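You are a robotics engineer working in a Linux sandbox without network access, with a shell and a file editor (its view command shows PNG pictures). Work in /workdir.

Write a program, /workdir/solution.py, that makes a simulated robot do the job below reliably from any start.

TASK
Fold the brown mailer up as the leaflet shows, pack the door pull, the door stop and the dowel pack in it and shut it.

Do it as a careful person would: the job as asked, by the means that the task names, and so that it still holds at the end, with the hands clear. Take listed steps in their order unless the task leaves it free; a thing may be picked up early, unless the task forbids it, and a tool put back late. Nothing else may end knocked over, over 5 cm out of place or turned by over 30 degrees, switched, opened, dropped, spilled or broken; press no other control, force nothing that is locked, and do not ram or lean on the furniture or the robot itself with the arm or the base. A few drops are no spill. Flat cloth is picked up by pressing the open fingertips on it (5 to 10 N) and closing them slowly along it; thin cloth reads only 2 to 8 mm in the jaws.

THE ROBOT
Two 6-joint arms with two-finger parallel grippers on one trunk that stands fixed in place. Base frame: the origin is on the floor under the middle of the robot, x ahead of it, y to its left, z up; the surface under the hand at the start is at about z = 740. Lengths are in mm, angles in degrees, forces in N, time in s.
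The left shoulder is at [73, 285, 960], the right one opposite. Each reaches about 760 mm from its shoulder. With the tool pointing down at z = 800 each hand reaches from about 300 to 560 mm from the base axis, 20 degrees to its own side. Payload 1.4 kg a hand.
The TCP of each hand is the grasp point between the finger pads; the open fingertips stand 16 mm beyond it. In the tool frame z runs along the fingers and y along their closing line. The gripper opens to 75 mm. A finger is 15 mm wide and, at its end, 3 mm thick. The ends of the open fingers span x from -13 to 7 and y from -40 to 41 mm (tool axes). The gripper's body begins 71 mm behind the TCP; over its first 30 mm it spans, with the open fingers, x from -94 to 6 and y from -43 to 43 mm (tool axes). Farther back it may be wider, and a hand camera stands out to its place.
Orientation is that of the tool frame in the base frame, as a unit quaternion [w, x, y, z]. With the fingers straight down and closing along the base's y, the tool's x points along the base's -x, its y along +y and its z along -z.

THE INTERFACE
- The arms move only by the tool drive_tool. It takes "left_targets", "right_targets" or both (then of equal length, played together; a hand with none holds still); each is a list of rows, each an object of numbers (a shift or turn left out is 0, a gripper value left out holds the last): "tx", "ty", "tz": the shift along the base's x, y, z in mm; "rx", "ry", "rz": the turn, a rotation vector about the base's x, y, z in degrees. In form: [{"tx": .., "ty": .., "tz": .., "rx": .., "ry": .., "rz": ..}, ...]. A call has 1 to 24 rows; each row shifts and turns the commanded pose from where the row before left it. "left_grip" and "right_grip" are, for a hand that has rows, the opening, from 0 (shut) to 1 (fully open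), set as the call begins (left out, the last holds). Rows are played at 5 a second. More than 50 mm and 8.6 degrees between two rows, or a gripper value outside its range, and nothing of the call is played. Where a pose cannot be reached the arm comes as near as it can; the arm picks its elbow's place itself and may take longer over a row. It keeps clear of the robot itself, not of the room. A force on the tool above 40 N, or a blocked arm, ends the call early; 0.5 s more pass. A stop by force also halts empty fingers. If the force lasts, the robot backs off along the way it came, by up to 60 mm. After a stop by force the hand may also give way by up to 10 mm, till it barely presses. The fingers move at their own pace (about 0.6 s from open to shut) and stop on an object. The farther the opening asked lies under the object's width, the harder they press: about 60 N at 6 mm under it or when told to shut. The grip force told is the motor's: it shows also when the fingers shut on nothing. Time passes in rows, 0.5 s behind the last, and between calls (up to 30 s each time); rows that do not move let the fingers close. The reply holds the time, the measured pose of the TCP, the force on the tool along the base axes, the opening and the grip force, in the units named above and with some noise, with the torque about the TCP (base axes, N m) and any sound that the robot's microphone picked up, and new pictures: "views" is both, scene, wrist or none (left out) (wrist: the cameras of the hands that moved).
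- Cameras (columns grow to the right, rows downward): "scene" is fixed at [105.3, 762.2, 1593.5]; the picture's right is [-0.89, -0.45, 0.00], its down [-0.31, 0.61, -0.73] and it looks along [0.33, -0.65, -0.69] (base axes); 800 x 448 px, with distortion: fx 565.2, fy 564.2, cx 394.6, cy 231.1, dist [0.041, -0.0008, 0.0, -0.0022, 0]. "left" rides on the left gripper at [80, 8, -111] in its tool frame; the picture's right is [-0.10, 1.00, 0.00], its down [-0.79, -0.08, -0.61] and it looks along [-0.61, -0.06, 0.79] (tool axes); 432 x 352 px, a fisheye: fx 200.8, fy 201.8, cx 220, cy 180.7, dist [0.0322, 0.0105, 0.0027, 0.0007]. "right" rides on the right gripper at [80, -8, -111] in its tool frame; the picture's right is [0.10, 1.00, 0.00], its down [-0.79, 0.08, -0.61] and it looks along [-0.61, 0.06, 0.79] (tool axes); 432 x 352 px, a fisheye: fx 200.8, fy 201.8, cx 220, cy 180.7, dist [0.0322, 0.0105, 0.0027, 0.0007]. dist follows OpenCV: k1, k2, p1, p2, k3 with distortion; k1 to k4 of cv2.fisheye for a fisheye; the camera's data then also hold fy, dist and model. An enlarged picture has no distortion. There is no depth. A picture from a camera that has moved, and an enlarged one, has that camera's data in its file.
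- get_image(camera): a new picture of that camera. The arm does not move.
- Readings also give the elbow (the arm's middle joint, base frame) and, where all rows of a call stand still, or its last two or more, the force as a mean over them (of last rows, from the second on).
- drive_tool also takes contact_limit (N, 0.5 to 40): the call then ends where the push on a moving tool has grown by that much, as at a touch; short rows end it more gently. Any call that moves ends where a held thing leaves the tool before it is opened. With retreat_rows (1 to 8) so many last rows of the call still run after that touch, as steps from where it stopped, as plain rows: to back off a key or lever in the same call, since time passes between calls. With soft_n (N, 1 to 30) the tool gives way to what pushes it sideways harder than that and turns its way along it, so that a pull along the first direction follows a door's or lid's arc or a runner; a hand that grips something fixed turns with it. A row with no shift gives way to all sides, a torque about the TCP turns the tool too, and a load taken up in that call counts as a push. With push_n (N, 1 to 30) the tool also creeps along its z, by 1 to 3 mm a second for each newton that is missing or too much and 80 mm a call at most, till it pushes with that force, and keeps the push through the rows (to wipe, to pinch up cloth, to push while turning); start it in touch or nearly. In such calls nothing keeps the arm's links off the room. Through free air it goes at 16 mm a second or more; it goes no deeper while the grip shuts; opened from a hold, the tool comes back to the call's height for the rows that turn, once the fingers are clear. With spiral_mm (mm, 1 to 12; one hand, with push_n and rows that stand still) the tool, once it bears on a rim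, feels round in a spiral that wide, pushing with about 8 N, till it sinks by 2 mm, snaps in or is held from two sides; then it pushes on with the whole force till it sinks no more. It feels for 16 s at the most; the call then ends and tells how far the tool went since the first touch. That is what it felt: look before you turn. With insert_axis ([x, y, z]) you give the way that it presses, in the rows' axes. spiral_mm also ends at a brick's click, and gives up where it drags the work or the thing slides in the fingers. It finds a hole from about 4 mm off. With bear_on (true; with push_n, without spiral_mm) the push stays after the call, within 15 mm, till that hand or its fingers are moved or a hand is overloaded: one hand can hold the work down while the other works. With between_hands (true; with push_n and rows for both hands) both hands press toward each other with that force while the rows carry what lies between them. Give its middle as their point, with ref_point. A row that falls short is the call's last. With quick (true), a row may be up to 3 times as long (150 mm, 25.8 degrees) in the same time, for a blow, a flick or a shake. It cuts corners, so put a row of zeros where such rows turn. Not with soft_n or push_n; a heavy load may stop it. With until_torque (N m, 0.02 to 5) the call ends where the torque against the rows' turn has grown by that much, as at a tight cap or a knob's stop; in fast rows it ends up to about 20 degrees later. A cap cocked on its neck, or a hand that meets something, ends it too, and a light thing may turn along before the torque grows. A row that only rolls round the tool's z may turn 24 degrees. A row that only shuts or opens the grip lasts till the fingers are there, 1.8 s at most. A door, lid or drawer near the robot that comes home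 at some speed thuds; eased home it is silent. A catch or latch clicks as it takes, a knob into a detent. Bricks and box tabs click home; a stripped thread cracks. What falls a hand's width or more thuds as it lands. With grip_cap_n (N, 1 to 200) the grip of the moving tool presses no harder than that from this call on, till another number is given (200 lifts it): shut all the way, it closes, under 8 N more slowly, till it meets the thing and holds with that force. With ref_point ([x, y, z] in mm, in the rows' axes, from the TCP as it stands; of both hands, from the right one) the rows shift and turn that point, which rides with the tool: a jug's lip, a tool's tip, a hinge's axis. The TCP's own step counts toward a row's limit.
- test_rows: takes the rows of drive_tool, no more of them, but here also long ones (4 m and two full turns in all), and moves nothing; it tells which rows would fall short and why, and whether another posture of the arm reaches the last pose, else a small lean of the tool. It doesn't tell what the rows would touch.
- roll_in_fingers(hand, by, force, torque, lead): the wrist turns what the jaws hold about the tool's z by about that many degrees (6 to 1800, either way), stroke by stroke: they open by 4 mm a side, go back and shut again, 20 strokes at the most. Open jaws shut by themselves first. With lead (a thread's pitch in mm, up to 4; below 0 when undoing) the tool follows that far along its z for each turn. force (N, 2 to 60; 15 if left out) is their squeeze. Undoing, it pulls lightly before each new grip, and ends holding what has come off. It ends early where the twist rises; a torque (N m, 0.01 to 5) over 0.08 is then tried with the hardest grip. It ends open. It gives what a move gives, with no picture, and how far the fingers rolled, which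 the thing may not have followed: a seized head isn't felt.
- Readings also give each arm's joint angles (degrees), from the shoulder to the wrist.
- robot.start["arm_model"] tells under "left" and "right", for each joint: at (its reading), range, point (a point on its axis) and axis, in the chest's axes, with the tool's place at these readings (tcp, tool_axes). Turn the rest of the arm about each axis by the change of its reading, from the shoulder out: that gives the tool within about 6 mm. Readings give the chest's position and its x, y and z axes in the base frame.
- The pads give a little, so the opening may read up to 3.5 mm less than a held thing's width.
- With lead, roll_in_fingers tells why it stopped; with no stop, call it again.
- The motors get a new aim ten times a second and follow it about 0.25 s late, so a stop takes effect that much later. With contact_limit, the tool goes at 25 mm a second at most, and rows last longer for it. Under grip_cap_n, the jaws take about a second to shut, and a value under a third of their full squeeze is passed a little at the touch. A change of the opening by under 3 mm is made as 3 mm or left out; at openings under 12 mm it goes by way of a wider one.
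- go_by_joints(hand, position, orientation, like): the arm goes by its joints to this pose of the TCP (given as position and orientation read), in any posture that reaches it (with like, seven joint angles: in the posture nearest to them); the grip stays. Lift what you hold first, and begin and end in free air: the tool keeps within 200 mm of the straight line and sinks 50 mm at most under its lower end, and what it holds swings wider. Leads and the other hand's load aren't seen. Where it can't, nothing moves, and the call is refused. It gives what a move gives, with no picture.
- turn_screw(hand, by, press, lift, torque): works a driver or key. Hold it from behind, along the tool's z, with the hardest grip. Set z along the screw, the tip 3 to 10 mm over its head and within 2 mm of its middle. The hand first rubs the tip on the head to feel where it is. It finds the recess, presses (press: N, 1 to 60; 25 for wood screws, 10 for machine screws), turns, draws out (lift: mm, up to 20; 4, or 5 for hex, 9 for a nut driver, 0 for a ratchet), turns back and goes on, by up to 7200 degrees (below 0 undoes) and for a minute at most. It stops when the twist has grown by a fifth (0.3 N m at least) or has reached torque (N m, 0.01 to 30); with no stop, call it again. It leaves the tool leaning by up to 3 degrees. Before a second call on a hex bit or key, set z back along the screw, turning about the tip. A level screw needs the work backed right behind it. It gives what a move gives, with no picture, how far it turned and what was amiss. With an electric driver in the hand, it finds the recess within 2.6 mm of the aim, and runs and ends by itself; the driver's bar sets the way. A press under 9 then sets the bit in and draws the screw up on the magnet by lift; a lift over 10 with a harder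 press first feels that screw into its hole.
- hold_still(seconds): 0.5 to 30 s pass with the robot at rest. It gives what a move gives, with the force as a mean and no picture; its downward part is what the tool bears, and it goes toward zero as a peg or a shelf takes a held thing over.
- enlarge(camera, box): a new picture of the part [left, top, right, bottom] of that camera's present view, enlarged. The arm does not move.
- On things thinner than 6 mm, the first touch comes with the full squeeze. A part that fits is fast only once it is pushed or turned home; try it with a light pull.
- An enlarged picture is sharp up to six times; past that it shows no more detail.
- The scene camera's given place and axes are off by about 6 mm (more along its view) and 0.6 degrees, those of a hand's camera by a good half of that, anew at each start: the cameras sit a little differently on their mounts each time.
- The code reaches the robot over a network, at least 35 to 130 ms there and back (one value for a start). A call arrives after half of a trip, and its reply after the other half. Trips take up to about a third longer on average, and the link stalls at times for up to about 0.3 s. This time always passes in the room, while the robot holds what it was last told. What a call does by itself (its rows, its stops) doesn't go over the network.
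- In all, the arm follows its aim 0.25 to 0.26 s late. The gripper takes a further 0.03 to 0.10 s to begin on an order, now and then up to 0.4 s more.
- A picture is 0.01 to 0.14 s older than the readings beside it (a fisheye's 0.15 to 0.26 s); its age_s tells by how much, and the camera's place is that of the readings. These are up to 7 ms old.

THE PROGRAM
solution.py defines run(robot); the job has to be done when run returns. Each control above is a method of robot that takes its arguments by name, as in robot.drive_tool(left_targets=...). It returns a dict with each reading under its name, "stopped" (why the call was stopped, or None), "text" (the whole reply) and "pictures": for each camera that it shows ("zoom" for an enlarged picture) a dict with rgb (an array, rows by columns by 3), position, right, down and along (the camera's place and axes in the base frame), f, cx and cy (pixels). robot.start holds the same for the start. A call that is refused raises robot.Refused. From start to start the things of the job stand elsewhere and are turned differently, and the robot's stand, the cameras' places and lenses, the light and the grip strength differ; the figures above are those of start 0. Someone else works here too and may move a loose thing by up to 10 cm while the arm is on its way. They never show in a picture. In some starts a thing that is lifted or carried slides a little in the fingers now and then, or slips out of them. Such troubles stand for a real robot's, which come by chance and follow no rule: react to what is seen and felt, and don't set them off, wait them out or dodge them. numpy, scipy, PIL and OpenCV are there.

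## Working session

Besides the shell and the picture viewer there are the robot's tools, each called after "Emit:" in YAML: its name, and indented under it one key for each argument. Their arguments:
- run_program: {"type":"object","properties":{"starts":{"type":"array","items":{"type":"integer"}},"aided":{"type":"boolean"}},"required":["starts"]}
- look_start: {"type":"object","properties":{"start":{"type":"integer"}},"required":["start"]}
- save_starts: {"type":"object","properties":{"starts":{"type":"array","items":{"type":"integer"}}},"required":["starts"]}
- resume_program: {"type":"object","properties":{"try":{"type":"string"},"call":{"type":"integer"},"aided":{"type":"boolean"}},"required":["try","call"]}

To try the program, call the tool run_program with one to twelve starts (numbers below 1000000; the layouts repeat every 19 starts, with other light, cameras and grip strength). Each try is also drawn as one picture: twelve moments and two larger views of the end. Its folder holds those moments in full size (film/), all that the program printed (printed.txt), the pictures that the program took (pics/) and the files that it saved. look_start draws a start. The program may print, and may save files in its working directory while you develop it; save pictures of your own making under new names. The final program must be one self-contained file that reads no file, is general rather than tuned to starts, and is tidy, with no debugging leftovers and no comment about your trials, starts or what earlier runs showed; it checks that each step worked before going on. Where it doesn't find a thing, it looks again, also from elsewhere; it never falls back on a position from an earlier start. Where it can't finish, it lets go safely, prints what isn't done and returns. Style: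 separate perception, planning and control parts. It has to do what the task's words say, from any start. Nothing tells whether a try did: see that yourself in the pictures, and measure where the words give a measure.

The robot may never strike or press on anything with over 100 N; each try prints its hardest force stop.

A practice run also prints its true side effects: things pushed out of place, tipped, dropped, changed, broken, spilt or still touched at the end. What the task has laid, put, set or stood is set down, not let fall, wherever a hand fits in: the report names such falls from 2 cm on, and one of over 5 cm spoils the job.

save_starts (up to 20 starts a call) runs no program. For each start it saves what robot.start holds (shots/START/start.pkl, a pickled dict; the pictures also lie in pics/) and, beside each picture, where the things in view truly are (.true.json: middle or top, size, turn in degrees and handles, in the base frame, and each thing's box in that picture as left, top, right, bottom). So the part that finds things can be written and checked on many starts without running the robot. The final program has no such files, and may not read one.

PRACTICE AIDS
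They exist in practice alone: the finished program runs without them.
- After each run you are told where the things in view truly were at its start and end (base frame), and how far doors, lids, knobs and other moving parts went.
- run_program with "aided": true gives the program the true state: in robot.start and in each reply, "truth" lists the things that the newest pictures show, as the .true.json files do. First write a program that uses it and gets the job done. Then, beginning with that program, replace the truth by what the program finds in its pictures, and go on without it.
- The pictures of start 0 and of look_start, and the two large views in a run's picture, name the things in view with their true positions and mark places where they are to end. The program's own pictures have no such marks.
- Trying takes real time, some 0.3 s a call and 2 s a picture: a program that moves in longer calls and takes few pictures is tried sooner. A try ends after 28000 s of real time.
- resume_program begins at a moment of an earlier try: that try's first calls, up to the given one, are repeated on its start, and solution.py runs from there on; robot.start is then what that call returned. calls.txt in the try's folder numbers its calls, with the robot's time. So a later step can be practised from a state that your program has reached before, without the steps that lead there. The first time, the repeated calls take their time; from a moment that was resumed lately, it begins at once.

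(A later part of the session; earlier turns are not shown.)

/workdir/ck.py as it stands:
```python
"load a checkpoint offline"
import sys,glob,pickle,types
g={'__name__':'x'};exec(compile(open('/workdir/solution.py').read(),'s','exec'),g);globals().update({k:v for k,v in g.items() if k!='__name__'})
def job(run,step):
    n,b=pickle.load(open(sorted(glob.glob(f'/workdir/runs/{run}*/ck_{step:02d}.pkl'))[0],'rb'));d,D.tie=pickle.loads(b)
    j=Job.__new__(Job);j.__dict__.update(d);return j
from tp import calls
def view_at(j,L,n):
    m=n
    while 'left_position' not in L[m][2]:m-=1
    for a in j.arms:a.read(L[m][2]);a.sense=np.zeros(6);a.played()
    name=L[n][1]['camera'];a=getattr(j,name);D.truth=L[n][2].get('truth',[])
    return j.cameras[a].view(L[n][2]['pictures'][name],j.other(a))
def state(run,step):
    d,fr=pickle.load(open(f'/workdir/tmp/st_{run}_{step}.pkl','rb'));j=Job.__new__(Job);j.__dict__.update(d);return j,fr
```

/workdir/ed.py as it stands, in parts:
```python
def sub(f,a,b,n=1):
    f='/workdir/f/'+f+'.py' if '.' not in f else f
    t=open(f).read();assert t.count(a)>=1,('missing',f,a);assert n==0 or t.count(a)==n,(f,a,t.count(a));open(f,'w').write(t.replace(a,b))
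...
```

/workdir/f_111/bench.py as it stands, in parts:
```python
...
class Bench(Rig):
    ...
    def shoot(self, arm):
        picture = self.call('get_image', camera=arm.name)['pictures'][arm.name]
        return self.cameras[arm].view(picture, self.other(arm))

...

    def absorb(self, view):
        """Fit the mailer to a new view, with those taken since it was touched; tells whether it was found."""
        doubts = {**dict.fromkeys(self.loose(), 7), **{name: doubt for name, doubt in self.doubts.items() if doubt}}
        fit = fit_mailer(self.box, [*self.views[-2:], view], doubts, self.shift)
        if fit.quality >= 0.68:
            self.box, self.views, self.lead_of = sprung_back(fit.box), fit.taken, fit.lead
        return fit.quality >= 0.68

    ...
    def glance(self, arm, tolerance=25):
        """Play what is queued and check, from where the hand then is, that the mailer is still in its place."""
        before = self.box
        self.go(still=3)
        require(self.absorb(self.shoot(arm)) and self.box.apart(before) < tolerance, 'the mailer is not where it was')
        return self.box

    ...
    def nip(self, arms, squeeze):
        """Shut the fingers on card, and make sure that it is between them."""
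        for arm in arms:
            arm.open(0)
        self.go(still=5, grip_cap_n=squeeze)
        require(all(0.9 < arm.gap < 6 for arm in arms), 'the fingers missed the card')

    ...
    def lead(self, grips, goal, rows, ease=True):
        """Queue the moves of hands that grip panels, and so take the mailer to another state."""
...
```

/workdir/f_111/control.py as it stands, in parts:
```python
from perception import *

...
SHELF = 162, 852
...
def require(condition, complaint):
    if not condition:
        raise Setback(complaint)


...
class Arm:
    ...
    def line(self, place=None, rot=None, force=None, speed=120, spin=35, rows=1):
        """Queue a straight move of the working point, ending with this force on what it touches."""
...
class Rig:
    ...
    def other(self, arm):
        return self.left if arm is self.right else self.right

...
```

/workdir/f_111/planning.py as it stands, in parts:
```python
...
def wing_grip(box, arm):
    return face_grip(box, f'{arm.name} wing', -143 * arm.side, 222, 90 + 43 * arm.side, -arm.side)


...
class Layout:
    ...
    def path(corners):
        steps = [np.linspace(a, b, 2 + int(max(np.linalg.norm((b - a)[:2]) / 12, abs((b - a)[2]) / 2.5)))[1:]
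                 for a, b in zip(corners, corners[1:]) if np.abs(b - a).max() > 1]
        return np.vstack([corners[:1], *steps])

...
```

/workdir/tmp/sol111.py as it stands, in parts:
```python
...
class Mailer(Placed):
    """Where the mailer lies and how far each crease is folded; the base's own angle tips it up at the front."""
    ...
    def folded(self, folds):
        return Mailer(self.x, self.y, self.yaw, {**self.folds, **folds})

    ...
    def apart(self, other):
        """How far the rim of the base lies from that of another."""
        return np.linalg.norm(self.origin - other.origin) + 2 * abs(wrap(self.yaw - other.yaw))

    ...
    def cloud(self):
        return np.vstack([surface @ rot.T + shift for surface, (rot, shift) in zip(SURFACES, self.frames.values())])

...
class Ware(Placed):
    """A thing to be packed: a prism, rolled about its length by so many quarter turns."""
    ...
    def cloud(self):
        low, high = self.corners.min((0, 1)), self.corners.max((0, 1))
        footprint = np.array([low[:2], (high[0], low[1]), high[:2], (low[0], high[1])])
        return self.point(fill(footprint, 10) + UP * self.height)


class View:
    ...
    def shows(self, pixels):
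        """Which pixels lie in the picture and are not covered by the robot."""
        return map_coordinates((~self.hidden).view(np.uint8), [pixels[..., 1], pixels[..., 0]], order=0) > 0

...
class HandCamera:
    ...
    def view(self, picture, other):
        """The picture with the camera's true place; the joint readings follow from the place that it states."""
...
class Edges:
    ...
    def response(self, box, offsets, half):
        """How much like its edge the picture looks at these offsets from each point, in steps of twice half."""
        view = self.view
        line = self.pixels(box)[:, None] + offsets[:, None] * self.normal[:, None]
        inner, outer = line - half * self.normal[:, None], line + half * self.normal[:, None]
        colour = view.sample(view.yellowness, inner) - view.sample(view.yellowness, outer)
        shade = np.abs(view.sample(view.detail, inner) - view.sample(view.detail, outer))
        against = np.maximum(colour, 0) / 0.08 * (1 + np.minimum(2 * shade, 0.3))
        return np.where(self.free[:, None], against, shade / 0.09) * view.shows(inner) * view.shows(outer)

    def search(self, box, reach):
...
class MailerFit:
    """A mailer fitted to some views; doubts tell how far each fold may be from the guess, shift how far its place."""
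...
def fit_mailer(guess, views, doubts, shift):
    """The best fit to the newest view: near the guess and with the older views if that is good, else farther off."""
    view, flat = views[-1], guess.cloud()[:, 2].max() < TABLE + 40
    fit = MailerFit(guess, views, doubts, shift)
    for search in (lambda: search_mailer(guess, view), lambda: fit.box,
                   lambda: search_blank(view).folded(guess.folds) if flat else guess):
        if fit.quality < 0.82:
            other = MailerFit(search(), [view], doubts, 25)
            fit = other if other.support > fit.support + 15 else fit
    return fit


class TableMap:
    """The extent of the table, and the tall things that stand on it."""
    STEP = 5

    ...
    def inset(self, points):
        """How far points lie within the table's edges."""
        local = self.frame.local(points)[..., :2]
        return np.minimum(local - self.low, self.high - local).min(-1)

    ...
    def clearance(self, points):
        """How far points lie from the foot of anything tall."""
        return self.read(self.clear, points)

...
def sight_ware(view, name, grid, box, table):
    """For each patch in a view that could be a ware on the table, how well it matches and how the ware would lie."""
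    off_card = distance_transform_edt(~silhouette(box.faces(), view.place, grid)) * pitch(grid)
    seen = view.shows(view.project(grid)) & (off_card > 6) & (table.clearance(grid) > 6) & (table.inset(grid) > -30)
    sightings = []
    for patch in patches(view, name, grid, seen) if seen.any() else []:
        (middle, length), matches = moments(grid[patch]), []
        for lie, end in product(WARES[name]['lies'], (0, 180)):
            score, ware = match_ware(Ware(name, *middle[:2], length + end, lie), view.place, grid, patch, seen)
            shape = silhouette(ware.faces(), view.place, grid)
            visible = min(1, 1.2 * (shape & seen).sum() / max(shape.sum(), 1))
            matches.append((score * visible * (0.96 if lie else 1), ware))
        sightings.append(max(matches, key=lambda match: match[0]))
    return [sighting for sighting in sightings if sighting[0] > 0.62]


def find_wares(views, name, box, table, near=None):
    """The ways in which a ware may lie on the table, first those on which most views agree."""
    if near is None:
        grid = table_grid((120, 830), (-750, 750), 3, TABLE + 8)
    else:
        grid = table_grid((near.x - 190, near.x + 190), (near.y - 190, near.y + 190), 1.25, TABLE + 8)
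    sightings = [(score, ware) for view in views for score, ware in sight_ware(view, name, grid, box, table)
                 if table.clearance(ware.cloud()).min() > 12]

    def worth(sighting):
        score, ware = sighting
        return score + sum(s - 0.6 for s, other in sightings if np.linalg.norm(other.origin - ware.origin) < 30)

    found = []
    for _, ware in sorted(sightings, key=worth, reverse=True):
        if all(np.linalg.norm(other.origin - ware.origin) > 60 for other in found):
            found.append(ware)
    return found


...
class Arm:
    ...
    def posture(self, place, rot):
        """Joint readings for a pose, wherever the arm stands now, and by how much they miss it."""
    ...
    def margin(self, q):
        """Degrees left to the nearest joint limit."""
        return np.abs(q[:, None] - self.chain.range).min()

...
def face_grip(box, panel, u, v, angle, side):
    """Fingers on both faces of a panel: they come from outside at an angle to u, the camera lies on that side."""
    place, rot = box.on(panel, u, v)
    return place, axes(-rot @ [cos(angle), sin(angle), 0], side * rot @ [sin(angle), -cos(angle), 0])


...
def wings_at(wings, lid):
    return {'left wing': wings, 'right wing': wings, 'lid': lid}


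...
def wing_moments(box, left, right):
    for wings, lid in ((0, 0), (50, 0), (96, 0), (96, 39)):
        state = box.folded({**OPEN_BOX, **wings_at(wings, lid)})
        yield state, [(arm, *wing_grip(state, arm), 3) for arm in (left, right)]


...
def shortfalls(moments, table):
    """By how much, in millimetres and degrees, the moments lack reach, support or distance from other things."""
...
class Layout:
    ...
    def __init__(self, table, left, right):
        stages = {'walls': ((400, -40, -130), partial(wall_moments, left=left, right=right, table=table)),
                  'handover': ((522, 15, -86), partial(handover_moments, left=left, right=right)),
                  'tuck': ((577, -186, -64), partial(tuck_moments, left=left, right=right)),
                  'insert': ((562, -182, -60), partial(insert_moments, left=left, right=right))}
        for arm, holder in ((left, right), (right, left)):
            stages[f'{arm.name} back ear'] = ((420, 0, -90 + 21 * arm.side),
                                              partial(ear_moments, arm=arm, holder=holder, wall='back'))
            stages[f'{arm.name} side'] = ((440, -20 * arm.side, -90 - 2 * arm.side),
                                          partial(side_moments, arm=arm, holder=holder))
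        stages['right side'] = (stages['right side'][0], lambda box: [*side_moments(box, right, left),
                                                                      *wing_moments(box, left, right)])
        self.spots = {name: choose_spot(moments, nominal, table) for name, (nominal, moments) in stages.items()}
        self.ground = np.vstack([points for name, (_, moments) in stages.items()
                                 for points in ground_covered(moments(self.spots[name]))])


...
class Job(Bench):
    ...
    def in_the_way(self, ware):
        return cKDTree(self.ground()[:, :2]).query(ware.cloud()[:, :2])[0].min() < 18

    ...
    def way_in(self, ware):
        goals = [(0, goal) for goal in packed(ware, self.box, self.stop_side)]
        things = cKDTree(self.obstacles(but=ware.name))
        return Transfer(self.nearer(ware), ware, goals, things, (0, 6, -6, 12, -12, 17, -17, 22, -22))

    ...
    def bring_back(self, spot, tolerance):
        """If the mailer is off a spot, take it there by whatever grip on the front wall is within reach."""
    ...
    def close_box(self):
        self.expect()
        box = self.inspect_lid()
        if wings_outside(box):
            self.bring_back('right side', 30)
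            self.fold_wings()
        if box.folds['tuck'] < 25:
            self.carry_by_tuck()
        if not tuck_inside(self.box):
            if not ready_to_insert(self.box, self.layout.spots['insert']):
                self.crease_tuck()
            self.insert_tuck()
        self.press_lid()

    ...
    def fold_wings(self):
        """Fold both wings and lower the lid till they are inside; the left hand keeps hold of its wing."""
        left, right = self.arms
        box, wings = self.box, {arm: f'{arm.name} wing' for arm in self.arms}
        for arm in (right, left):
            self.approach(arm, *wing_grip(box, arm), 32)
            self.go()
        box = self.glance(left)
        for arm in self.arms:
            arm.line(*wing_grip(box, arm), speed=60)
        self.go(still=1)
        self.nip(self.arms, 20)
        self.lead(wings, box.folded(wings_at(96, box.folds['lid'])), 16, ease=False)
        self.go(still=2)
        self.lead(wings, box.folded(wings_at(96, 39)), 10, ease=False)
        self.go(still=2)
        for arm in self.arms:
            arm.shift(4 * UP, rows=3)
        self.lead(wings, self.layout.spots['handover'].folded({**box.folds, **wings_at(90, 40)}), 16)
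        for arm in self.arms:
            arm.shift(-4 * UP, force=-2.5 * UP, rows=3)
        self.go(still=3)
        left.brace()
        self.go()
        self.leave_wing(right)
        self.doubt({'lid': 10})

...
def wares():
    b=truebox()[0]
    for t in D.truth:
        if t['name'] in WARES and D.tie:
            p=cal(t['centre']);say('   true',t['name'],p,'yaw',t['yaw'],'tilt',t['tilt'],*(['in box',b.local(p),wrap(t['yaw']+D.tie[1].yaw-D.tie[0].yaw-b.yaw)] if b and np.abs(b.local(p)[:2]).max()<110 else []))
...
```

View /workdir/tmp/m.png

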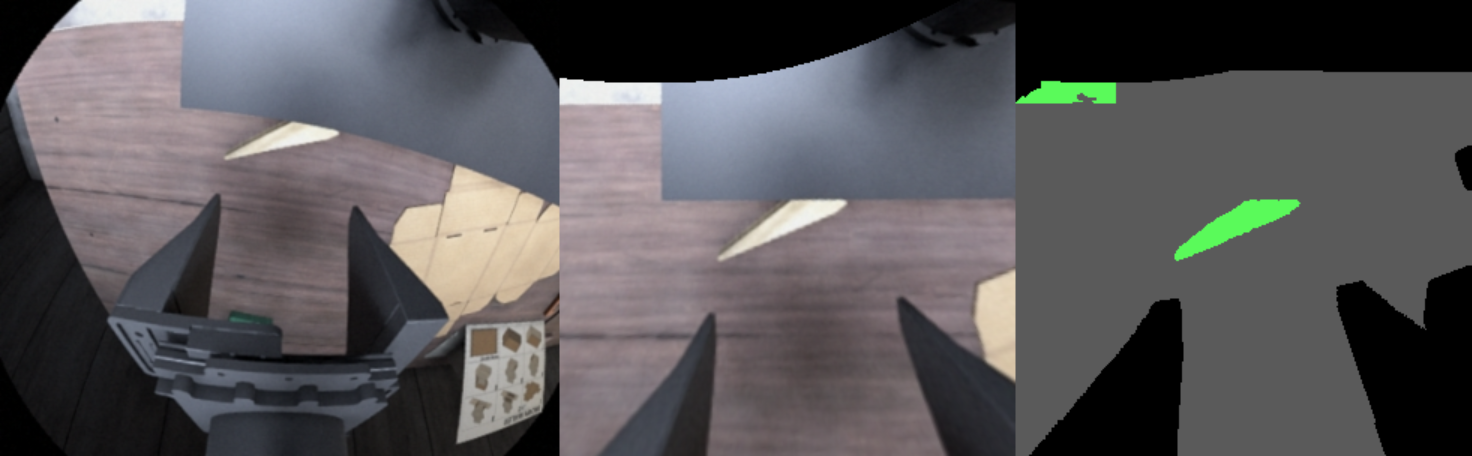

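```bash
cd /workdir && grep -n "def shelf_distance" -B3 -A8 f/*.py; sed -n '/^def viewpoints/,/^def calibration_poses/p' f/planning.py; sed -n '/def views_of/,/def calibrate/p' f/bench.py | head -30; sed -n '/    def room/,/def margin/p' f/control.py; cat > tmp/t_x.py <<'EOF'
import sys
sys.path.insert(0,'/workdir')
import ck
from ck import *
run='111_start59';j=job(run,17)
print(j.right.base)
for dx,dy,dyaw in ((0,0,0),(-15,0,0),(-30,0,0),(0,20,0),(-20,30,0),(0,0,30),(0,0,180)):
    w=Ware('door stop',213+dx,-378+dy,-53+dyaw,0);j.wares['door stop']=w
    way=j.way_in(w);print(dx,dy,dyaw,round(way.cost),round(way.taking),way.end,way.tilt,way.lean,j.in_the_way(w))
EOF
python3 tmp/t_x.py
```

```text
f/control.py-26-    return np.array(spheres + [(88, 0, -120, 26)])
f/control.py-27-
f/control.py-28-
f/control.py:29:def shelf_distance(points):
f/control.py-30-    return np.hypot(np.maximum(points[:, 0] - SHELF[0], 0), np.maximum(points[:, 2] - SHELF[1], 0))
f/control.py-31-
f/control.py-32-
f/control.py-33-def spacing(spheres, others):
f/control.py-34-    """Distance of each sphere from the nearest of some others."""
f/control.py-35-    return (np.linalg.norm(spheres[0][:, None] - others[0], axis=-1) - others[1]).min(1) - spheres[1]
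f/control.py-36-
f/control.py-37-
def viewpoints(arm, target, distance, things, beside, facing=None):
    """Free hand poses from which the camera faces a target: first the steep ones, or low ones that face some way."""
    direct = heading(target - arm.base)
    wish = (68, direct) if facing is None else (20, facing)
    ways = product((68, 58, 46, 34, 22), direct + arm.side * np.array([0, 30, -30, 60, -60]))
    for dip, azimuth in sorted(ways, key=lambda way: abs(way[0] - wish[0]) + abs(wrap(way[1] - wish[1])) / 2):
        rot = leaning(azimuth, 71 - dip)
        place = target - distance * slope(azimuth, dip) + rot @ (-80, 0, 111 + FINGERTIP)
        q, miss = arm.posture(place, rot)
        if miss < 0.5 and arm.margin(q) > 3 and arm.room(q, things, beside) > 25:
            yield place, rot


def calibration_poses(arm, target, count, seed):
    def views_of(self, arm, target, distance, count=3, facing=None):
        """Pictures of a target from one place after another."""
        other = self.other(arm)
        arm.use()
        poses = viewpoints(arm, target, distance, cKDTree(self.obstacles()), other.spheres(other.wanted), facing)
        for pose in islice(poses, 0, 2 * count, 2):
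            yield self.shoot_from(arm, *pose)

    def find_blank(self):
        """Rough pose of the flat blank, from where the hands are or else from over the table."""
        def sighting(view):
            blank = search_blank(view)
            return register(view, blank)[1], blank

        fitting, blank = max((sighting(self.shoot(arm)) for arm in self.arms), key=lambda found: found[0])
        self.rest(*self.arms)
        for arm in self.arms:
            for pose in survey_poses(arm)[:2]:
                if fitting < 100:
                    fitting, blank = sighting(self.shoot_from(arm, *pose))
            self.rest(arm)
        require(fitting >= 100, 'the mailer is not to be seen')
        return blank

    def calibrate(self):
    def room(self, q, things, beside=None, beyond=0, gap=None):
        """Least distance of the arm, from so far behind the fingertips on, to things, table, shelf and other arm."""
        points, sizes = self.spheres(q, gap)
        counted = np.linalg.norm(points - self.pose(q)[0], axis=1) >= beyond
        points, sizes = points[counted], sizes[counted]
        room = (np.min([things.query(points)[0], points[:, 2] - TABLE, shelf_distance(points)], 0) - sizes).min()
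        return room if beside is None else min(room, spacing((points, sizes), beside).min() - 20)

    def step(self, q, force):
        moved = q - self.farthest
        self.sense = np.where((moved * self.sense <= 0) & (np.abs(moved) > 0.15), np.sign(moved), self.sense)
        self.farthest = np.where(moved * self.sense > 0, q, self.farthest)
        self.wanted, self.force = q, force
        self.send(self.FRICTION * self.sense)

    def torque(self, force, at):
        """What the joints must give for a force at some point."""
        _, _, points, directions = self.chain.links(self.wanted)
        return np.cross(directions, at - points) @ force / 1000

    def send(self, lead, counter=NO_FORCE, at=NO_FORCE):
        torque = self.torque(self.force, self.planned()[0]) + self.torque(counter, at)
        aim = self.wanted + self.bias + self.trim + lead + self.PLAY * self.sense + np.degrees(torque / self.STIFFNESS)
        self.queue.append(np.clip(aim, self.chain.range[:, 0] + 0.3, self.chain.range[:, 1] - 0.3))

    def brace(self, counter=NO_FORCE, at=NO_FORCE):
        """Queue a row in which the arm stands firm in its friction and answers a force at some point."""
        self.send(0, counter, at)

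    def line(self, place=None, rot=None, force=None, speed=120, spin=35, rows=1):
        """Queue a straight move of the working point, ending with this force on what it touches."""
        p0, r0 = self.planned()
        f0 = self.force
        shift = np.zeros(3) if place is None else place - p0
        swing = np.zeros(3) if rot is None else to_rotvec(rot @ r0.T)
        force = f0 if force is None else np.asarray(force, float)
        rows = int(max(rows, np.ceil(5 * max(np.linalg.norm(shift) / speed, np.linalg.norm(swing) / spin) - 0.02)))
        for f in np.arange(1, rows + 1) / rows:
            q, miss = self.solve(p0 + f * shift, from_rotvec(f * swing) @ r0, self.wanted)
            require(miss < 15, f'the {self.name} arm cannot reach there')
            self.step(q, f0 + f * (force - f0))

    def press(self, force, rows=4):
        """Queue a push from where the arm stands, with enough in hand for the friction of the joints."""
        needed = np.degrees(self.torque(force, self.planned()[0]) / self.STIFFNESS) / self.FRICTION
        self.sense, self.farthest = np.where(np.abs(needed) > 0.7, np.sign(needed), self.sense), self.wanted
        self.line(force=force, rows=rows)

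    def row(self, place, rot=None, force=None):
        """Queue a move that takes a single row, to keep in step with the other arm."""
        self.line(place, rot, force, speed=np.inf, spin=np.inf)

    def shift(self, by=NO_FORCE, back=0, **options):
        """Queue a straight move by so much, and so far back along the fingers."""
        place, rot = self.planned()
        self.line(place + by - back * rot[:, 2], **options)

    def route(self, stations):
        """Postures, a row apart, of an eased move by the joints through some postures."""
        stations = np.array([self.wanted, *stations])
        poses = [self.pose(q) for q in stations]
        rows = [0.01 + max(np.abs(qb - qa).max() / 6, np.linalg.norm(b[0] - a[0]) / 32,
                           np.linalg.norm(to_rotvec(b[1] @ a[1].T)) / 6)
                for qa, qb, a, b in zip(stations, stations[1:], poses, poses[1:])]
        marks, count = np.r_[0, np.cumsum(rows)], 3 + int(sum(rows))
        at = marks[-1] * (1 - cos(180 * np.arange(1, count + 1) / count)) / 2
        return np.stack([np.interp(at, marks, joint) for joint in stations.T], 1)

    def correct(self):
        """Queue a nudge that takes out what is left of the error at the end of a free move."""
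        error = self.wanted - self.q
        sense = np.where(np.abs(error) > 0.1, np.sign(error), self.sense)
        nudge = np.where(np.abs(error) > 0.1, error + 0.8 * (self.FRICTION + self.PLAY) * (sense - self.sense), 0)
        self.queue.append(self.aim + nudge)
        self.sense, self.farthest = sense, self.wanted

    def stiffen(self):
        """Lean against whatever load has pushed the arm off its plan."""
        self.trim = np.clip(self.trim + 0.8 * (self.wanted - self.q), -9, 9)

    def relax(self, rows=3):
        """Queue rows in which the arm stops pressing and leaning."""
        force, trim = self.force, self.trim
        for f in np.linspace(1, 0, rows + 1)[1:]:
            self.trim = f * trim
            self.step(self.wanted, f * force)

    def use(self, finger=None, gap=None):
        """Work with the middle of the fingertips, or with the one fingertip that lies toward a direction."""
        gap = self.gap if gap is None else gap
        across = 0 if finger is None else np.sign(self.planned()[1][:, 1] @ finger) * gap / 2
        self.point = np.array([0, across, FINGERTIP])

    def open(self, gap):
        self.grip = float(np.clip(gap / JAW, 0, 1))

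    @property
    def home(self):
        """Where the arm waits: high, on its own side and out of the other's way."""
        return np.array([250, 470 * self.side, 960.0]), leaning(35 * self.side)


class Rig:
    """Plays the queued moves of both arms."""

    def __init__(self, robot):
        self.robot = robot
        self.left, self.right = self.arms = Arm('left', robot.start), Arm('right', robot.start)
        self.clicks = 0

    def other(self, arm):
        return self.left if arm is self.right else self.right

    def call(self, control, **arguments):
        try:
            reply = getattr(self.robot, control)(**arguments)
        except self.robot.Refused as refusal:
            raise Setback(f'the robot refused: {refusal}')
        if 'left_position' in reply:
            for arm in self.arms:
                arm.read(reply)
        self.clicks += sum(line.count('click') for line in reply['text'].splitlines() if 'heard' in line)
        return reply

    def go(self, still=0, **options):
        """Play what is queued, and then so many rows that stand still."""
        arms = [arm for arm in self.arms if arm.queue or arm.grip is not None]
        if not arms:
            return self.wait(still / 5) if still else None
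        rows = {arm: [] for arm in arms}
        for i in range(max(1, *(len(arm.queue) for arm in arms)) + still):
            steps = {}
            for arm in arms:
                p0, r0 = arm.stated.pose(arm.aim)
                arm.aim = arm.queue[i] if i < len(arm.queue) else arm.aim
                p1, r1 = arm.stated.pose(arm.aim)
                steps[arm] = np.r_[p1 - p0, to_rotvec(r1 @ r0.T)]
            parts = 1 + int(max(max(np.linalg.norm(s[:3]) / 49, np.linalg.norm(s[3:]) / 8.5) for s in steps.values()))
            for arm in arms:
                rows[arm] += [dict(zip(('tx', 'ty', 'tz', 'rx', 'ry', 'rz'), (steps[arm] / parts).tolist()))] * parts
        options.update({arm.name + '_grip': arm.grip for arm in arms if arm.grip is not None})
        for arm in arms:
            arm.queue, arm.grip = [], None
            arm.played()
        try:
            self.play(rows, options)
        except Setback:
            for arm in self.arms:
                arm.restart()
                arm.adrift = True
            raise
        for arm in arms:
            if arm.adrift and not arm.force.any() and arm.room(arm.wanted, cKDTree(self.obstacles())) > 6:
                self.anchor(arm)

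    def play(self, rows, options):
        """Send rows, call by call; where the robot holds a row back a little, go on behind it."""
        held_back = 0
        while any(rows.values()):
            reply = self.call('drive_tool', **{arm.name + '_targets': rows[arm][:24] for arm in rows}, **options)
            shorts = re.findall(r'(left|right) hand out of reach.*?row (\d+).*?short by ([\d.]+)', reply['text'])
            held_back += sum(float(by) for _, _, by in shorts)
            require(not reply['stopped'] and held_back < 30, 'a move was cut short')
            for name, _, _ in shorts:
                getattr(self, name).adrift = True
            done = min((int(row) for _, row, _ in shorts), default=24)
            rows = {arm: rest[done:] for arm, rest in rows.items()}

    def wait(self, seconds):
        self.call('hold_still', seconds=max(0.5, seconds))

    def anchor(self, arm):
        """In free air, tell the robot anew where the arm is to be, since a stop leaves that uncertain."""
        tcp, rot = arm.stated.pose(arm.aim)
        x, y, z, w = Rotation.from_matrix(rot).as_quat().tolist()
        with suppress(Setback):
            self.call('go_by_joints', hand=arm.name, position=tcp.tolist(), orientation=[w, x, y, z],
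                      like=np.insert(arm.aim, 2, 0).tolist())
            arm.adrift = False

    def obstacles(self):
        return np.zeros((1, 3))

    def travel(self, arm, place, rot):
        """Queue a move through free air, by the shortest of some ways that keeps clear of everything."""
        goal, miss = arm.posture(place, rot)
        require(miss < 15, f'the {arm.name} arm cannot reach there')
        things, other = cKDTree(self.obstacles()), self.other(arm)
        beside, start = other.spheres(other.wanted), arm.planned()[0]
        at_start, at_goal = (arm.room(q, things, beside) for q in (arm.wanted, goal))

        def raised(q, height, back):
            p, r = arm.pose(q)
            return arm.solve(p + height * UP - back * r[:, 2], r, q)[0]

        def ways():
            yield []
            home = arm.posture(*arm.home)[0]
            outs, ins = ([raised(q, *escape) for escape in ESCAPES] for q in (arm.wanted, goal))
            yield from sorted(([a, *via, b] for via in ([], [home], [raised(home, 130, 0)]) for a in outs for b in ins),
                              key=lambda way: np.abs(np.diff([arm.wanted, *way, goal], axis=0)).max(1).sum())
            for bound in (2, 6, 11):
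                if least > bound + 2.9:
                    yield from explored(arm.wanted, goal, lambda q: arm.allows(q) and lack(q) < bound)

        def lack(q):
            here = arm.pose(q)[0]
            need = min(30, at_start + 0.2 * np.linalg.norm(here - start), at_goal + 0.2 * np.linalg.norm(here - place))
            return (need - arm.room(q, things, beside)) * 20 / max(need, 12)

        least, best = 14, None
        for way in ways():
            route, worst = arm.route([*way, goal]), 0
            for q in route[np.argsort(np.arange(len(route)) % 4, kind='stable')]:
                worst = max(worst, lack(q))
                if worst >= least:
                    break
            else:
                least, best = worst, route
            if least < 3:
                break
        require(best is not None, f'the {arm.name} arm finds no free way')
        arm.trim = np.zeros(6)
        for q in best:
            arm.step(q, NO_FORCE)

    def settle(self, arm, tolerance=1.5):
        """Play what is queued and bring the arm onto its planned place."""
        self.go(still=2)
        for _ in range(3):
            if np.linalg.norm(arm.pose()[0] - arm.planned()[0]) > tolerance:
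                arm.correct()
                self.go(still=2)

    def rest(self, *arms):
        """Send arms to where they wait; one that finds the other in its way goes last."""
        for turns_left, arm in zip(range(len(arms) * 2 - 2, -1, -1), arms * 2):
            arm.use()
            if np.linalg.norm(arm.planned()[0] - arm.home[0]) > 5:
                try:
                    self.travel(arm, *arm.home)
                except Setback:
                    if turns_left < 2:
                        raise
                self.go()
[  60. -300.  740.]
0 0 0 25 19 -1 10 24 False
-15 0 0 51 45 -1 10 24 False
-30 0 0 61 55 -1 10 24 False
0 20 0 25 19 -1 10 24 False
-20 30 0 53 49 1 18 -24 False
0 0 30 64 58 -1 10 16 False
0 0 180 16 12 1 18 24 False
```

```bash
cd /workdir && grep -n "^SHELF" f/*.py; sed -n '/^def wing_grip/,/^def tuck_end/p' f/planning.py; cat > tmp/t_x.py <<'EOF'
import sys
sys.path.insert(0,'/workdir')
import ck
from ck import *
run='111_start57';j=job(run,19);b=j.box
print(b.x,b.y,b.yaw)
for lid in (0,-8,-14):
  for x,y,yaw in ((462,33,-91),(455,20,-94),(440,20,-82),(455,5,-88),(440,5,-88),(440,0,-90),(420,0,-90),(400,0,-90),(420,20,-90),(420,-20,-90),(420,0,-84),(420,0,-96)):
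    s=Mailer(x,y,yaw,{**b.folds,'lid':lid});o=[]
    for a in j.arms:
        p,r=wing_grip(s,a)
        for back in (0,33,55):
            q,m=a.posture(p-back*r[:,2],r);o.append(f'{m:4.0f}/{a.margin(q):3.0f}')
        o.append('J'+str(np.abs(q[:,None]-a.chain.range).min(1).argmin()+1))
    print(lid,x,y,yaw,*o)
EOF
python3 tmp/t_x.py
```

```text
f/control.py:4:SHELF = 162, 852
def wing_grip(box, arm):
    return face_grip(box, f'{arm.name} wing', -143 * arm.side, 222, 90 + 43 * arm.side, -arm.side)


def tuck_end_grip(box):
461.8104314375362 33.74561441840911 -90.3386606526187
0 462 33 -91    0/  8    1/  0    9/  0 J4    0/ 28    0/ 21    0/ 15 J4
0 455 20 -94    0/  5    5/  0   12/  0 J4    0/ 34    0/ 27    0/ 22 J4
0 440 20 -82    0/ 30    0/ 22    0/ 17 J4    0/ 13    0/  2    5/  0 J4
0 455 5 -88    0/ 19    0/ 11    0/  6 J4    0/ 21    0/ 12    0/  6 J4
0 440 5 -88    0/ 22    0/ 14    0/  9 J4    0/ 25    0/ 16    0/ 10 J4
0 440 0 -90    0/ 19    0/ 11    0/  5 J4    0/ 28    0/ 20    0/ 14 J4
0 420 0 -90    0/ 23    0/ 15    0/  9 J4    0/ 31    0/ 23    0/ 18 J4
0 400 0 -90    0/ 26    0/ 18    0/ 12 J4    0/ 34    0/ 26    0/ 21 J4
0 420 20 -90    0/ 20    0/ 12    0/  6 J4    0/ 34    0/ 26    0/ 20 J4
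0 420 -20 -90    0/ 25    0/ 17    0/ 12 J4    0/ 29    0/ 20    0/ 15 J4
0 420 0 -84    0/ 32    0/ 24    0/ 19 J4    0/ 21    0/ 12    0/  6 J4
0 420 0 -96    0/ 12    0/  4    3/  0 J4    0/ 41    0/ 33    0/ 27 J4
-8 462 33 -91   15/  0   26/  0   34/  0 J4    0/  4    6/  0   12/  0 J4
-8 455 20 -94   19/  0   30/  0   38/  0 J4    0/ 16    0/  7    1/  0 J4
-8 440 20 -82    0/ 15    0/  7    0/  0 J4   15/  0   24/  0   32/  0 J4
-8 455 5 -88    0/  0   11/  0   18/  0 J4    5/  0   14/  0   21/  0 J4
-8 440 5 -88    0/  5    5/  0   13/  0 J4    0/  3    8/  0   15/  0 J4
-8 440 0 -90    0/  0   10/  0   18/  0 J4    0/  9    2/  0    9/  0 J4
-8 420 0 -90    0/  6    3/  0   12/  0 J4    0/ 15    0/  6    2/  0 J4
-8 400 0 -90    0/ 11    0/  2    6/  0 J4    0/ 20    0/ 11    0/  4 J4
-8 420 20 -90    0/  4    7/  0   15/  0 J4    0/ 17    0/  8    0/  1 J4
-8 420 -20 -90    0/  9    0/  0    8/  0 J4    0/ 12    0/  3    5/  0 J4
-8 420 0 -84    0/ 18    0/ 10    0/  4 J4    0/  0   11/  0   19/  0 J4
-8 420 0 -96    8/  0   20/  0   28/  0 J4    0/ 26    0/ 18    0/ 12 J4
-14 462 33 -91   33/  0   44/  0   52/  0 J4   17/  0   26/  0   32/  0 J4
-14 455 20 -94   37/  0   48/  0   56/  0 J4    4/  0   13/  0   20/  0 J4
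-14 440 20 -82    0/  2    9/  0   17/  0 J4   33/  0   44/  0   51/  0 J4
-14 455 5 -88   18/  0   29/  0   37/  0 J4   23/  0   33/  0   41/  0 J4
-14 440 5 -88   12/  0   23/  0   31/  0 J4   16/  0   26/  0   34/  0 J4
-14 440 0 -90   17/  0   28/  0   36/  0 J4   10/  0   21/  0   29/  0 J4
-14 420 0 -90    9/  0   21/  0   29/  0 J4    1/  0   12/  0   20/  0 J4
-14 400 0 -90    2/  0   14/  0   23/  0 J4    0/  7    4/  0   13/  0 J4
-14 420 20 -90   12/  0   24/  0   33/  0 J4    0/  1   10/  0   18/  0 J4
-14 420 -20 -90    7/  0   18/  0   26/  0 J4    3/  0   15/  0   23/  0 J4
-14 420 0 -84    0/  6    4/  0   13/  0 J4   18/  0   30/  0   38/  0 J4
-14 420 0 -96   26/  0   38/  0   46/  0 J4    0/ 14    0/  5    3/  0 J4
```

```bash
cd /workdir && cat > tmp/e_113.py <<'EOF'
from ed import *
# wings
sub('planning', """def wing_grip(box, arm):
    return face_grip(box, f'{arm.name} wing', -143 * arm.side, 222, 90 + 43 * arm.side, -arm.side)
""", '''def wing_grip(box, arm):
    """The hand does not turn along with a lid that leans back, as the wrist would not allow that."""
    grips = [face_grip(state, f'{arm.name} wing', -143 * arm.side, 222, 90 + 43 * arm.side, -arm.side)
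             for state in (box, box.folded({'lid': max(box.folds['lid'], 0)}))]
    return grips[0][0], grips[1][1]
''')
sub('planning', "for wings, lid in ((0, 0), (50, 0), (96, 0), (96, 39)):", "for wings, lid in ((0, -8), (0, 0), (50, 0), (96, 0), (96, 39)):")
sub('planning', """                  'handover': ((522""", """                  'wings': ((430, 0, -88), partial(wing_moments, left=left, right=right)),
                  'handover': ((522""")
sub('job', """            self.bring_back('right side', 30)
            self.fold_wings()
""", """            if sum(shortfalls(wing_moments(box, *self.arms), self.table)) > 6:
                self.bring_back('wings', 8)
            self.fold_wings()
""")
sub('job', """        self.nip(self.arms, 20)
        self.lead(wings, box.folded(wings_at(96, box""", """        self.nip(self.arms, 20)
        box = self.box = box.folded({'lid': max(box.folds['lid'], 0)})
        for arm in self.arms:
            arm.line(*wing_grip(box, arm), rows=3)
        self.lead(wings, box.folded(wings_at(96, box""")
# shelf
sub('control', """def spacing(spheres, others):""", '''def behind_shelf(eye, points):
    """Which points on the table the robot's shelf hides from an eye above it."""
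    return eye[0] + (points[..., 0] - eye[0]) * (eye[2] - SHELF[1]) / (eye[2] - points[..., 2]) < SHELF[0]


def spacing(spheres, others):''')
sub('perception', """ & (table.clearance(grid) > 6) & (table.inset(grid) > -30)
""", """ & (table.clearance(grid) > 6) & (table.inset(grid) > -30)
    seen &= ~behind_shelf(view.place, grid)
""")
sub('perception', "if table.clearance(ware.cloud()).min() > 12]", "if table.clearance(ware.cloud()).min() > 12 and table.inset(ware.origin) > 0]")
# fit
sub('perception', """            fit = other if other.support > fit.support + 15 else fit
    return fit
""", """            fit = other if other.support > fit.support + 15 else fit
    if fit.quality < 0.82:
        unchanged = MailerFit(guess, [view], {}, shift)
        unchanged.lead = dict.fromkeys(doubts, 0)
        fit = unchanged if unchanged.quality > fit.quality + 0.15 else fit
    return fit
""")
sub('perception', '''    """The best fit to the newest view: near the guess and with the older views if that is good, else farther off."""
''', '''    """The best fit to the newest view: near the guess and with the older views if that is good, else farther off;
    or with the folds unchanged, where a background of the colour of card draws the panels astray."""
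''')
sub('perception', """        against = np.maximum(colour, 0) / 0.08 * (1 + np.minimum(2 * shade, 0.3))
        return np.where(self.free[:, None], against, shade / 0.09) * view.shows(inner) * view.shows(outer)
""", """        against = np.maximum(colour, 0) / 0.08 * (1 + np.minimum(2 * shade, 0.3))
        return np.where(self.free[:, None], against, shade / 0.09) * view.shows(inner) * view.shows(outer)
""")
sub('bench', """    def absorb(self, view):""", """    def absorb(self, view, least=0.68):""")
sub('bench', "if fit.quality >= 0.68:", "if fit.quality >= least:")
sub('bench', "return fit.quality >= 0.68", "return fit.quality >= least")
sub('bench', """        require(self.absorb(self.shoot(arm)) and self.box.apart(before) < tolerance, 'the mailer is not where it was')
""", """        seen = self.absorb(self.shoot(arm), 0.55)
        require(seen and self.box.apart(before) < tolerance, 'the mailer is not where it was')
""")
EOF
python3 tmp/e_113.py; grep -n "def lead" -A16 f/bench.py; grep -n "absorb" devf.py | head; sed -n 1,8p f/control.py; grep -n "^TABLE\|^UP\|^CARD" f/*.py
```

```text
210:    def lead(self, grips, goal, rows, ease=True):
211-        """Queue the moves of hands that grip panels, and so take the mailer to another state."""
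212-        start, poses = self.box, {arm: arm.planned() for arm in grips}
213-        for part in eased(rows) if ease else np.arange(1, rows + 1) / rows:
214-            state = start.toward(goal, part)
215-            for arm, panel in grips.items():
216-                arm.row(*riding(poses[arm], start.frames[panel], state.frames[panel]), NO_FORCE)
217-        self.box = goal
218-        self.expect()
219-
220-    def back_away(self, arm):
221-        """Let go of any card, and leave by the way that is most free."""
222-        arm.relax(2)
223-        if arm.gripping and not len(arm.cargo):
224-            self.release(arm, arm.gap + 12, 30)
225-        arm.use()
226-        things, (place, rot) = cKDTree(self.obstacles()), arm.planned()
76:wrapm(Job,'absorb',_abs,_abs0)
from perception import *

NO_FORCE = np.zeros(3)
SHELF = 162, 852
ESCAPES = (0, 0), (60, 0), (130, 0), (210, 0), (290, 0), (20, 70), (90, 90)


class Setback(Exception):
f/geometry.py:15:TABLE = 740.0
f/models.py:80:CARD = 3.0
```

```bash
cd /workdir && awk -F'[][]' '$2>=470 && $2<=512' runs/111_start41/dbg.txt | grep -v "true d" | cut -c1-210; echo; awk -F'[][]' '$2>=598 && $2<=640' runs/111_start46/dbg.txt | grep -v "true d" | cut -c1-210; echo; awk -F'[][]' '$2>=480 && $2<=522' runs/111_start42/dbg.txt | grep -v "true d" | cut -c1-210
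```

```text
[490] see q 0.93 554 -177 -54 d [-2.3  1.8] 0.1 lid=49(47) tuck=55(56)
[493] see q 0.96 553 -178 -54 d [-2.2  2.2] -0.5 lid=50(47) tuck=55(56)
[501] ins TRUE 551 -182 -53.0 tilt 0 back=90 front=90 Lo=90 Lt=90 Lw=88 lid=55 Ri=89 Ro=90 Rt=91 Rw=88 tuck=127
[501]     A [-60.1 -35.5  88.1] B [-60.5  26.8 103.8] err [-3.4  2.9 -6.5] K [ -0.  -39.2 145. ] tip [ -0.  -36.7  78.4] L [-47.2  73.1  48.1]
[503] ins TRUE 551 -182 -53.0 tilt 0 back=90 front=90 Lo=90 Lt=90 Lw=89 lid=59 Ri=89 Ro=90 Rt=91 Rw=89 tuck=130
[503]     A [-59.2 -33.1  80.7] B [-59.5  28.8  97.8] err [-2.5  8.6 -3.1] K [ -0.  -43.6 138. ] tip [ -0.  -32.6  72.3] L [-47.2  73.2  48.4]
[505] ins TRUE 551 -182 -53.0 tilt 0 back=91 front=90 Lo=90 Lt=90 Lw=89 lid=62 Ri=89 Ro=90 Rt=91 Rw=89 tuck=134
[505]     A [-58.8 -31.3  74.7] B [-59.3  30.1  92.8] err [-2.1 12.5  1.7] K [  0.  -47.6 131. ] tip [  0.  -28.7  67.1] L [-47.2  73.6  49.2]
[507] ins TRUE 551 -182 -53.0 tilt 0 back=91 front=90 Lo=90 Lt=90 Lw=89 lid=62 Ri=89 Ro=90 Rt=91 Rw=89 tuck=133
[507]     A [-57.9 -31.6  74.9] B [-58.5  29.8  93.2] err [-1.3 12.2  2. ] K [  0.  -47.7 130.8] tip [  0.  -28.8  66.9] L [-46.4  75.5  50.9]
[509] see lid/163 tuck/75 q 0.92 553 -180 -53 d [-0.9  1.8] -0.3 lid=59(56) tuck=76(77)
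[509] SETBACK the tuck did not go in ['close_box:2852', 'press_lid:3000']
[509]  l tip [-135.8   85.5   60.1] err [-0.9 -2.2 -7.5] [-0.4  0.4 -0. ] gap 0.0
[509]  r tip [-48.6 -43.  164.8] err [-3.7 -0.6 -1.9] [0.2 0.4 0.5] gap 75.0
[510]  TRUE 552 -182 -53.0 tilt 0 back=91 front=90 Lo=90 Lt=90 Lw=89 lid=56 Ri=89 Ro=90 Rt=91 Rw=89 tuck=77

[611] see q 0.97 573 -179 -60 d [-0.7 -2.4] -0.3 lid=48(44) tuck=54(58) Lt=90(82)
[614] see q 1.00 573 -181 -59 d [ 0.5 -1.2] -0.7 lid=48(44) tuck=55(58) Lt=90(82)
[622] ins TRUE 574 -181 -58.2 tilt 0 back=90 front=90 Lo=90 Lt=82 Lw=88 lid=56 Ri=90 Ro=90 Rt=90 Rw=88 tuck=122
[622]     A [-58.5 -41.9  92.7] B [-57.7  20.6 107.6] err [-1.8 -1.7 -5.2] K [  0.  -39.9 143.7] tip [  0.  -42.   77.1] L [-46.5  69.6  47.8]
[624] ins TRUE 574 -181 -58.2 tilt 0 back=90 front=90 Lo=90 Lt=82 Lw=89 lid=58 Ri=90 Ro=90 Rt=90 Rw=89 tuck=124
[624]     A [-58.7 -41.3  88.3] B [-58.3  20.9 104.5] err [-2.2  2.4  0.9] K [ -0.  -42.4 139.9] tip [ -0.  -40.3  73.3] L [-45.5  70.   50.4]
[626] ins TRUE 573 -182 -58.2 tilt 0 back=90 front=90 Lo=90 Lt=82 Lw=89 lid=60 Ri=90 Ro=90 Rt=90 Rw=89 tuck=128
[626]     A [-59.3 -38.1  82.1] B [-59.   23.7  99.5] err [-2.5  6.7  5.6] K [  0.  -44.9 135.8] tip [  0.  -35.6  69.8] L [-44.7  71.   54.4]
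[628] ins TRUE 573 -182 -58.2 tilt 0 back=91 front=90 Lo=90 Lt=82 Lw=89 lid=60 Ri=90 Ro=90 Rt=90 Rw=89 tuck=127
[628]     A [-58.1 -38.8  81.5] B [-57.8  23.   98.7] err [-1.3  6.   5. ] K [ -0.  -45.2 135.4] tip [ -0.  -36.1  69.4] L [-44.7  71.   54.7]
[630] ins TRUE 573 -182 -58.2 tilt 0 back=91 front=90 Lo=90 Lt=82 Lw=89 lid=60 Ri=90 Ro=90 Rt=90 Rw=89 tuck=127
[630]     A [-58.1 -39.5  80.6] B [-57.6  22.4  97.8] err [-1.2  5.4  4.1] K [  0.  -45.5 135. ] tip [  0.  -36.2  69. ] L [-44.3  70.9  57.7]
[632] ins TRUE 573 -182 -58.2 tilt 0 back=91 front=90 Lo=90 Lt=82 Lw=89 lid=60 Ri=90 Ro=90 Rt=90 Rw=89 tuck=127
[632]     A [-57.8 -39.9  80.5] B [-57.4  22.   97.6] err [-1.   5.   3.9] K [  0.  -45.5 135. ] tip [ -0.  -36.3  69. ] L [-44.2  70.7  58.3]
[634] ins TRUE 573 -182 -58.2 tilt 0 back=91 front=90 Lo=90 Lt=82 Lw=89 lid=60 Ri=90 Ro=90 Rt=90 Rw=89 tuck=127
[634]     A [-57.8 -40.   80.3] B [-57.4  21.9  97.3] err [-1.   4.9  3.7] K [  0.  -45.5 135. ] tip [ -0.  -36.3  69. ] L [-44.1  70.7  58.7]
[636] ins TRUE 573 -182 -58.2 tilt 0 back=91 front=90 Lo=90 Lt=82 Lw=89 lid=60 Ri=90 Ro=90 Rt=90 Rw=89 tuck=127
[636]     A [-57.3 -39.8  81.9] B [-57.   22.3  99.2] err [-0.5  5.2  5.4] K [  0.  -45.5 135. ] tip [ -0.  -36.3  69. ] L [-46.1  72.7  50.3]
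[638] see lid/172 tuck/77 q 0.95 576 -181 -59 d [-1.2 -1.9] -0.1 lid=59(56) tuck=72(74) Lt=90(82)
[638] SETBACK the tuck did not go in ['close_box:2852', 'press_lid:3000']
[638]  l tip [-140.7   81.    61.1] err [-4.  -1.1 -6.6] [-0.8  0.9 -0.1] gap 0.0
[638]  r tip [-44.7 -44.1 166.8] err [ 0.7  1.  -3. ] [ 0.1  0.4 -0.2] gap 74.9
[639]  TRUE 579 -182 -59.2 tilt 0 back=91 front=90 Lo=90 Lt=82 Lw=88 lid=56 Ri=90 Ro=90 Rt=90 Rw=88 tuck=74

[499] see q 0.96 567 -179 -60 d [1.  1.1] -0.2 lid=48(46) tuck=53(56)
[502] see q 0.97 567 -180 -59 d [1.4 1.9] 0.2 lid=48(46) tuck=52(56)
[510] ins TRUE 567 -180 -58.4 tilt 0 back=90 front=90 Lo=90 Lt=89 Lw=89 lid=56 Ri=89 Ro=90 Rt=90 Rw=89 tuck=120
[510]     A [-55.2 -41.6  94. ] B [-54.2  20.6 109.2] err [ 0.1 -0.2 -1.9] K [  0.  -40.5 142.6] tip [  0.  -44.7  76.1] L [-44.9  70.5  48.5]
[512] ins TRUE 566 -180 -58.4 tilt 0 back=90 front=90 Lo=90 Lt=89 Lw=89 lid=60 Ri=89 Ro=90 Rt=90 Rw=89 tuck=120
[512]     A [-57.9 -41.8  86.3] B [-57.5  20.2 102.4] err [-3.4  2.2  0.8] K [ -0.  -43.9 137.1] tip [ -0.  -44.6  70.5] L [-44.2  71.5  49. ]
[514] ins TRUE 566 -180 -58.4 tilt 0 back=90 front=90 Lo=90 Lt=89 Lw=89 lid=62 Ri=89 Ro=90 Rt=90 Rw=89 tuck=122
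[514]     A [-57.4 -41.1  80.4] B [-56.9  21.   97.5] err [-2.8  5.5  5.8] K [ -0.  -46.5 132.1] tip [  0.  -41.4  65.7] L [-44.1  71.5  49.4]
[516] ins TRUE 566 -180 -58.4 tilt 0 back=90 front=90 Lo=90 Lt=89 Lw=89 lid=62 Ri=89 Ro=90 Rt=90 Rw=89 tuck=122
[516]     A [-57.8 -41.   79.6] B [-57.3  21.   96.7] err [-3.2  5.5  5. ] K [ -0.  -46.8 131.6] tip [ -0.  -41.   65.2] L [-44.1  71.6  49.7]
[518] ins TRUE 566 -180 -58.4 tilt 0 back=90 front=90 Lo=90 Lt=89 Lw=89 lid=63 Ri=89 Ro=90 Rt=90 Rw=89 tuck=122
[518]     A [-57.3 -41.4  79.3] B [-56.9  20.8  96.3] err [-2.8  5.2  4.7] K [ -0.  -46.9 131.4] tip [ -0. -41.  65.] L [-43.8  71.7  50.3]
[520] ins TRUE 566 -180 -58.4 tilt 0 back=90 front=90 Lo=90 Lt=89 Lw=89 lid=63 Ri=89 Ro=90 Rt=90 Rw=89 tuck=122
[520]     A [-56.  -41.8  78.8] B [-55.5  20.3  95.8] err [-1.4  4.7  4.2] K [ -0.  -47.1 131. ] tip [ -0.  -40.9  64.7] L [-43.6  71.7  50.6]
[522] ins TRUE 567 -180 -58.4 tilt 0 back=90 front=90 Lo=90 Lt=89 Lw=89 lid=67 Ri=89 Ro=90 Rt=90 Rw=89 tuck=122
[522]     A [-56.2 -44.2  75.6] B [-55.7  18.1  92. ] err [-1.1  3.3  0.6] K [  0.  -51.3 121.9] tip [  0.  -40.   56.3] L [-44.1  71.   51. ]
```

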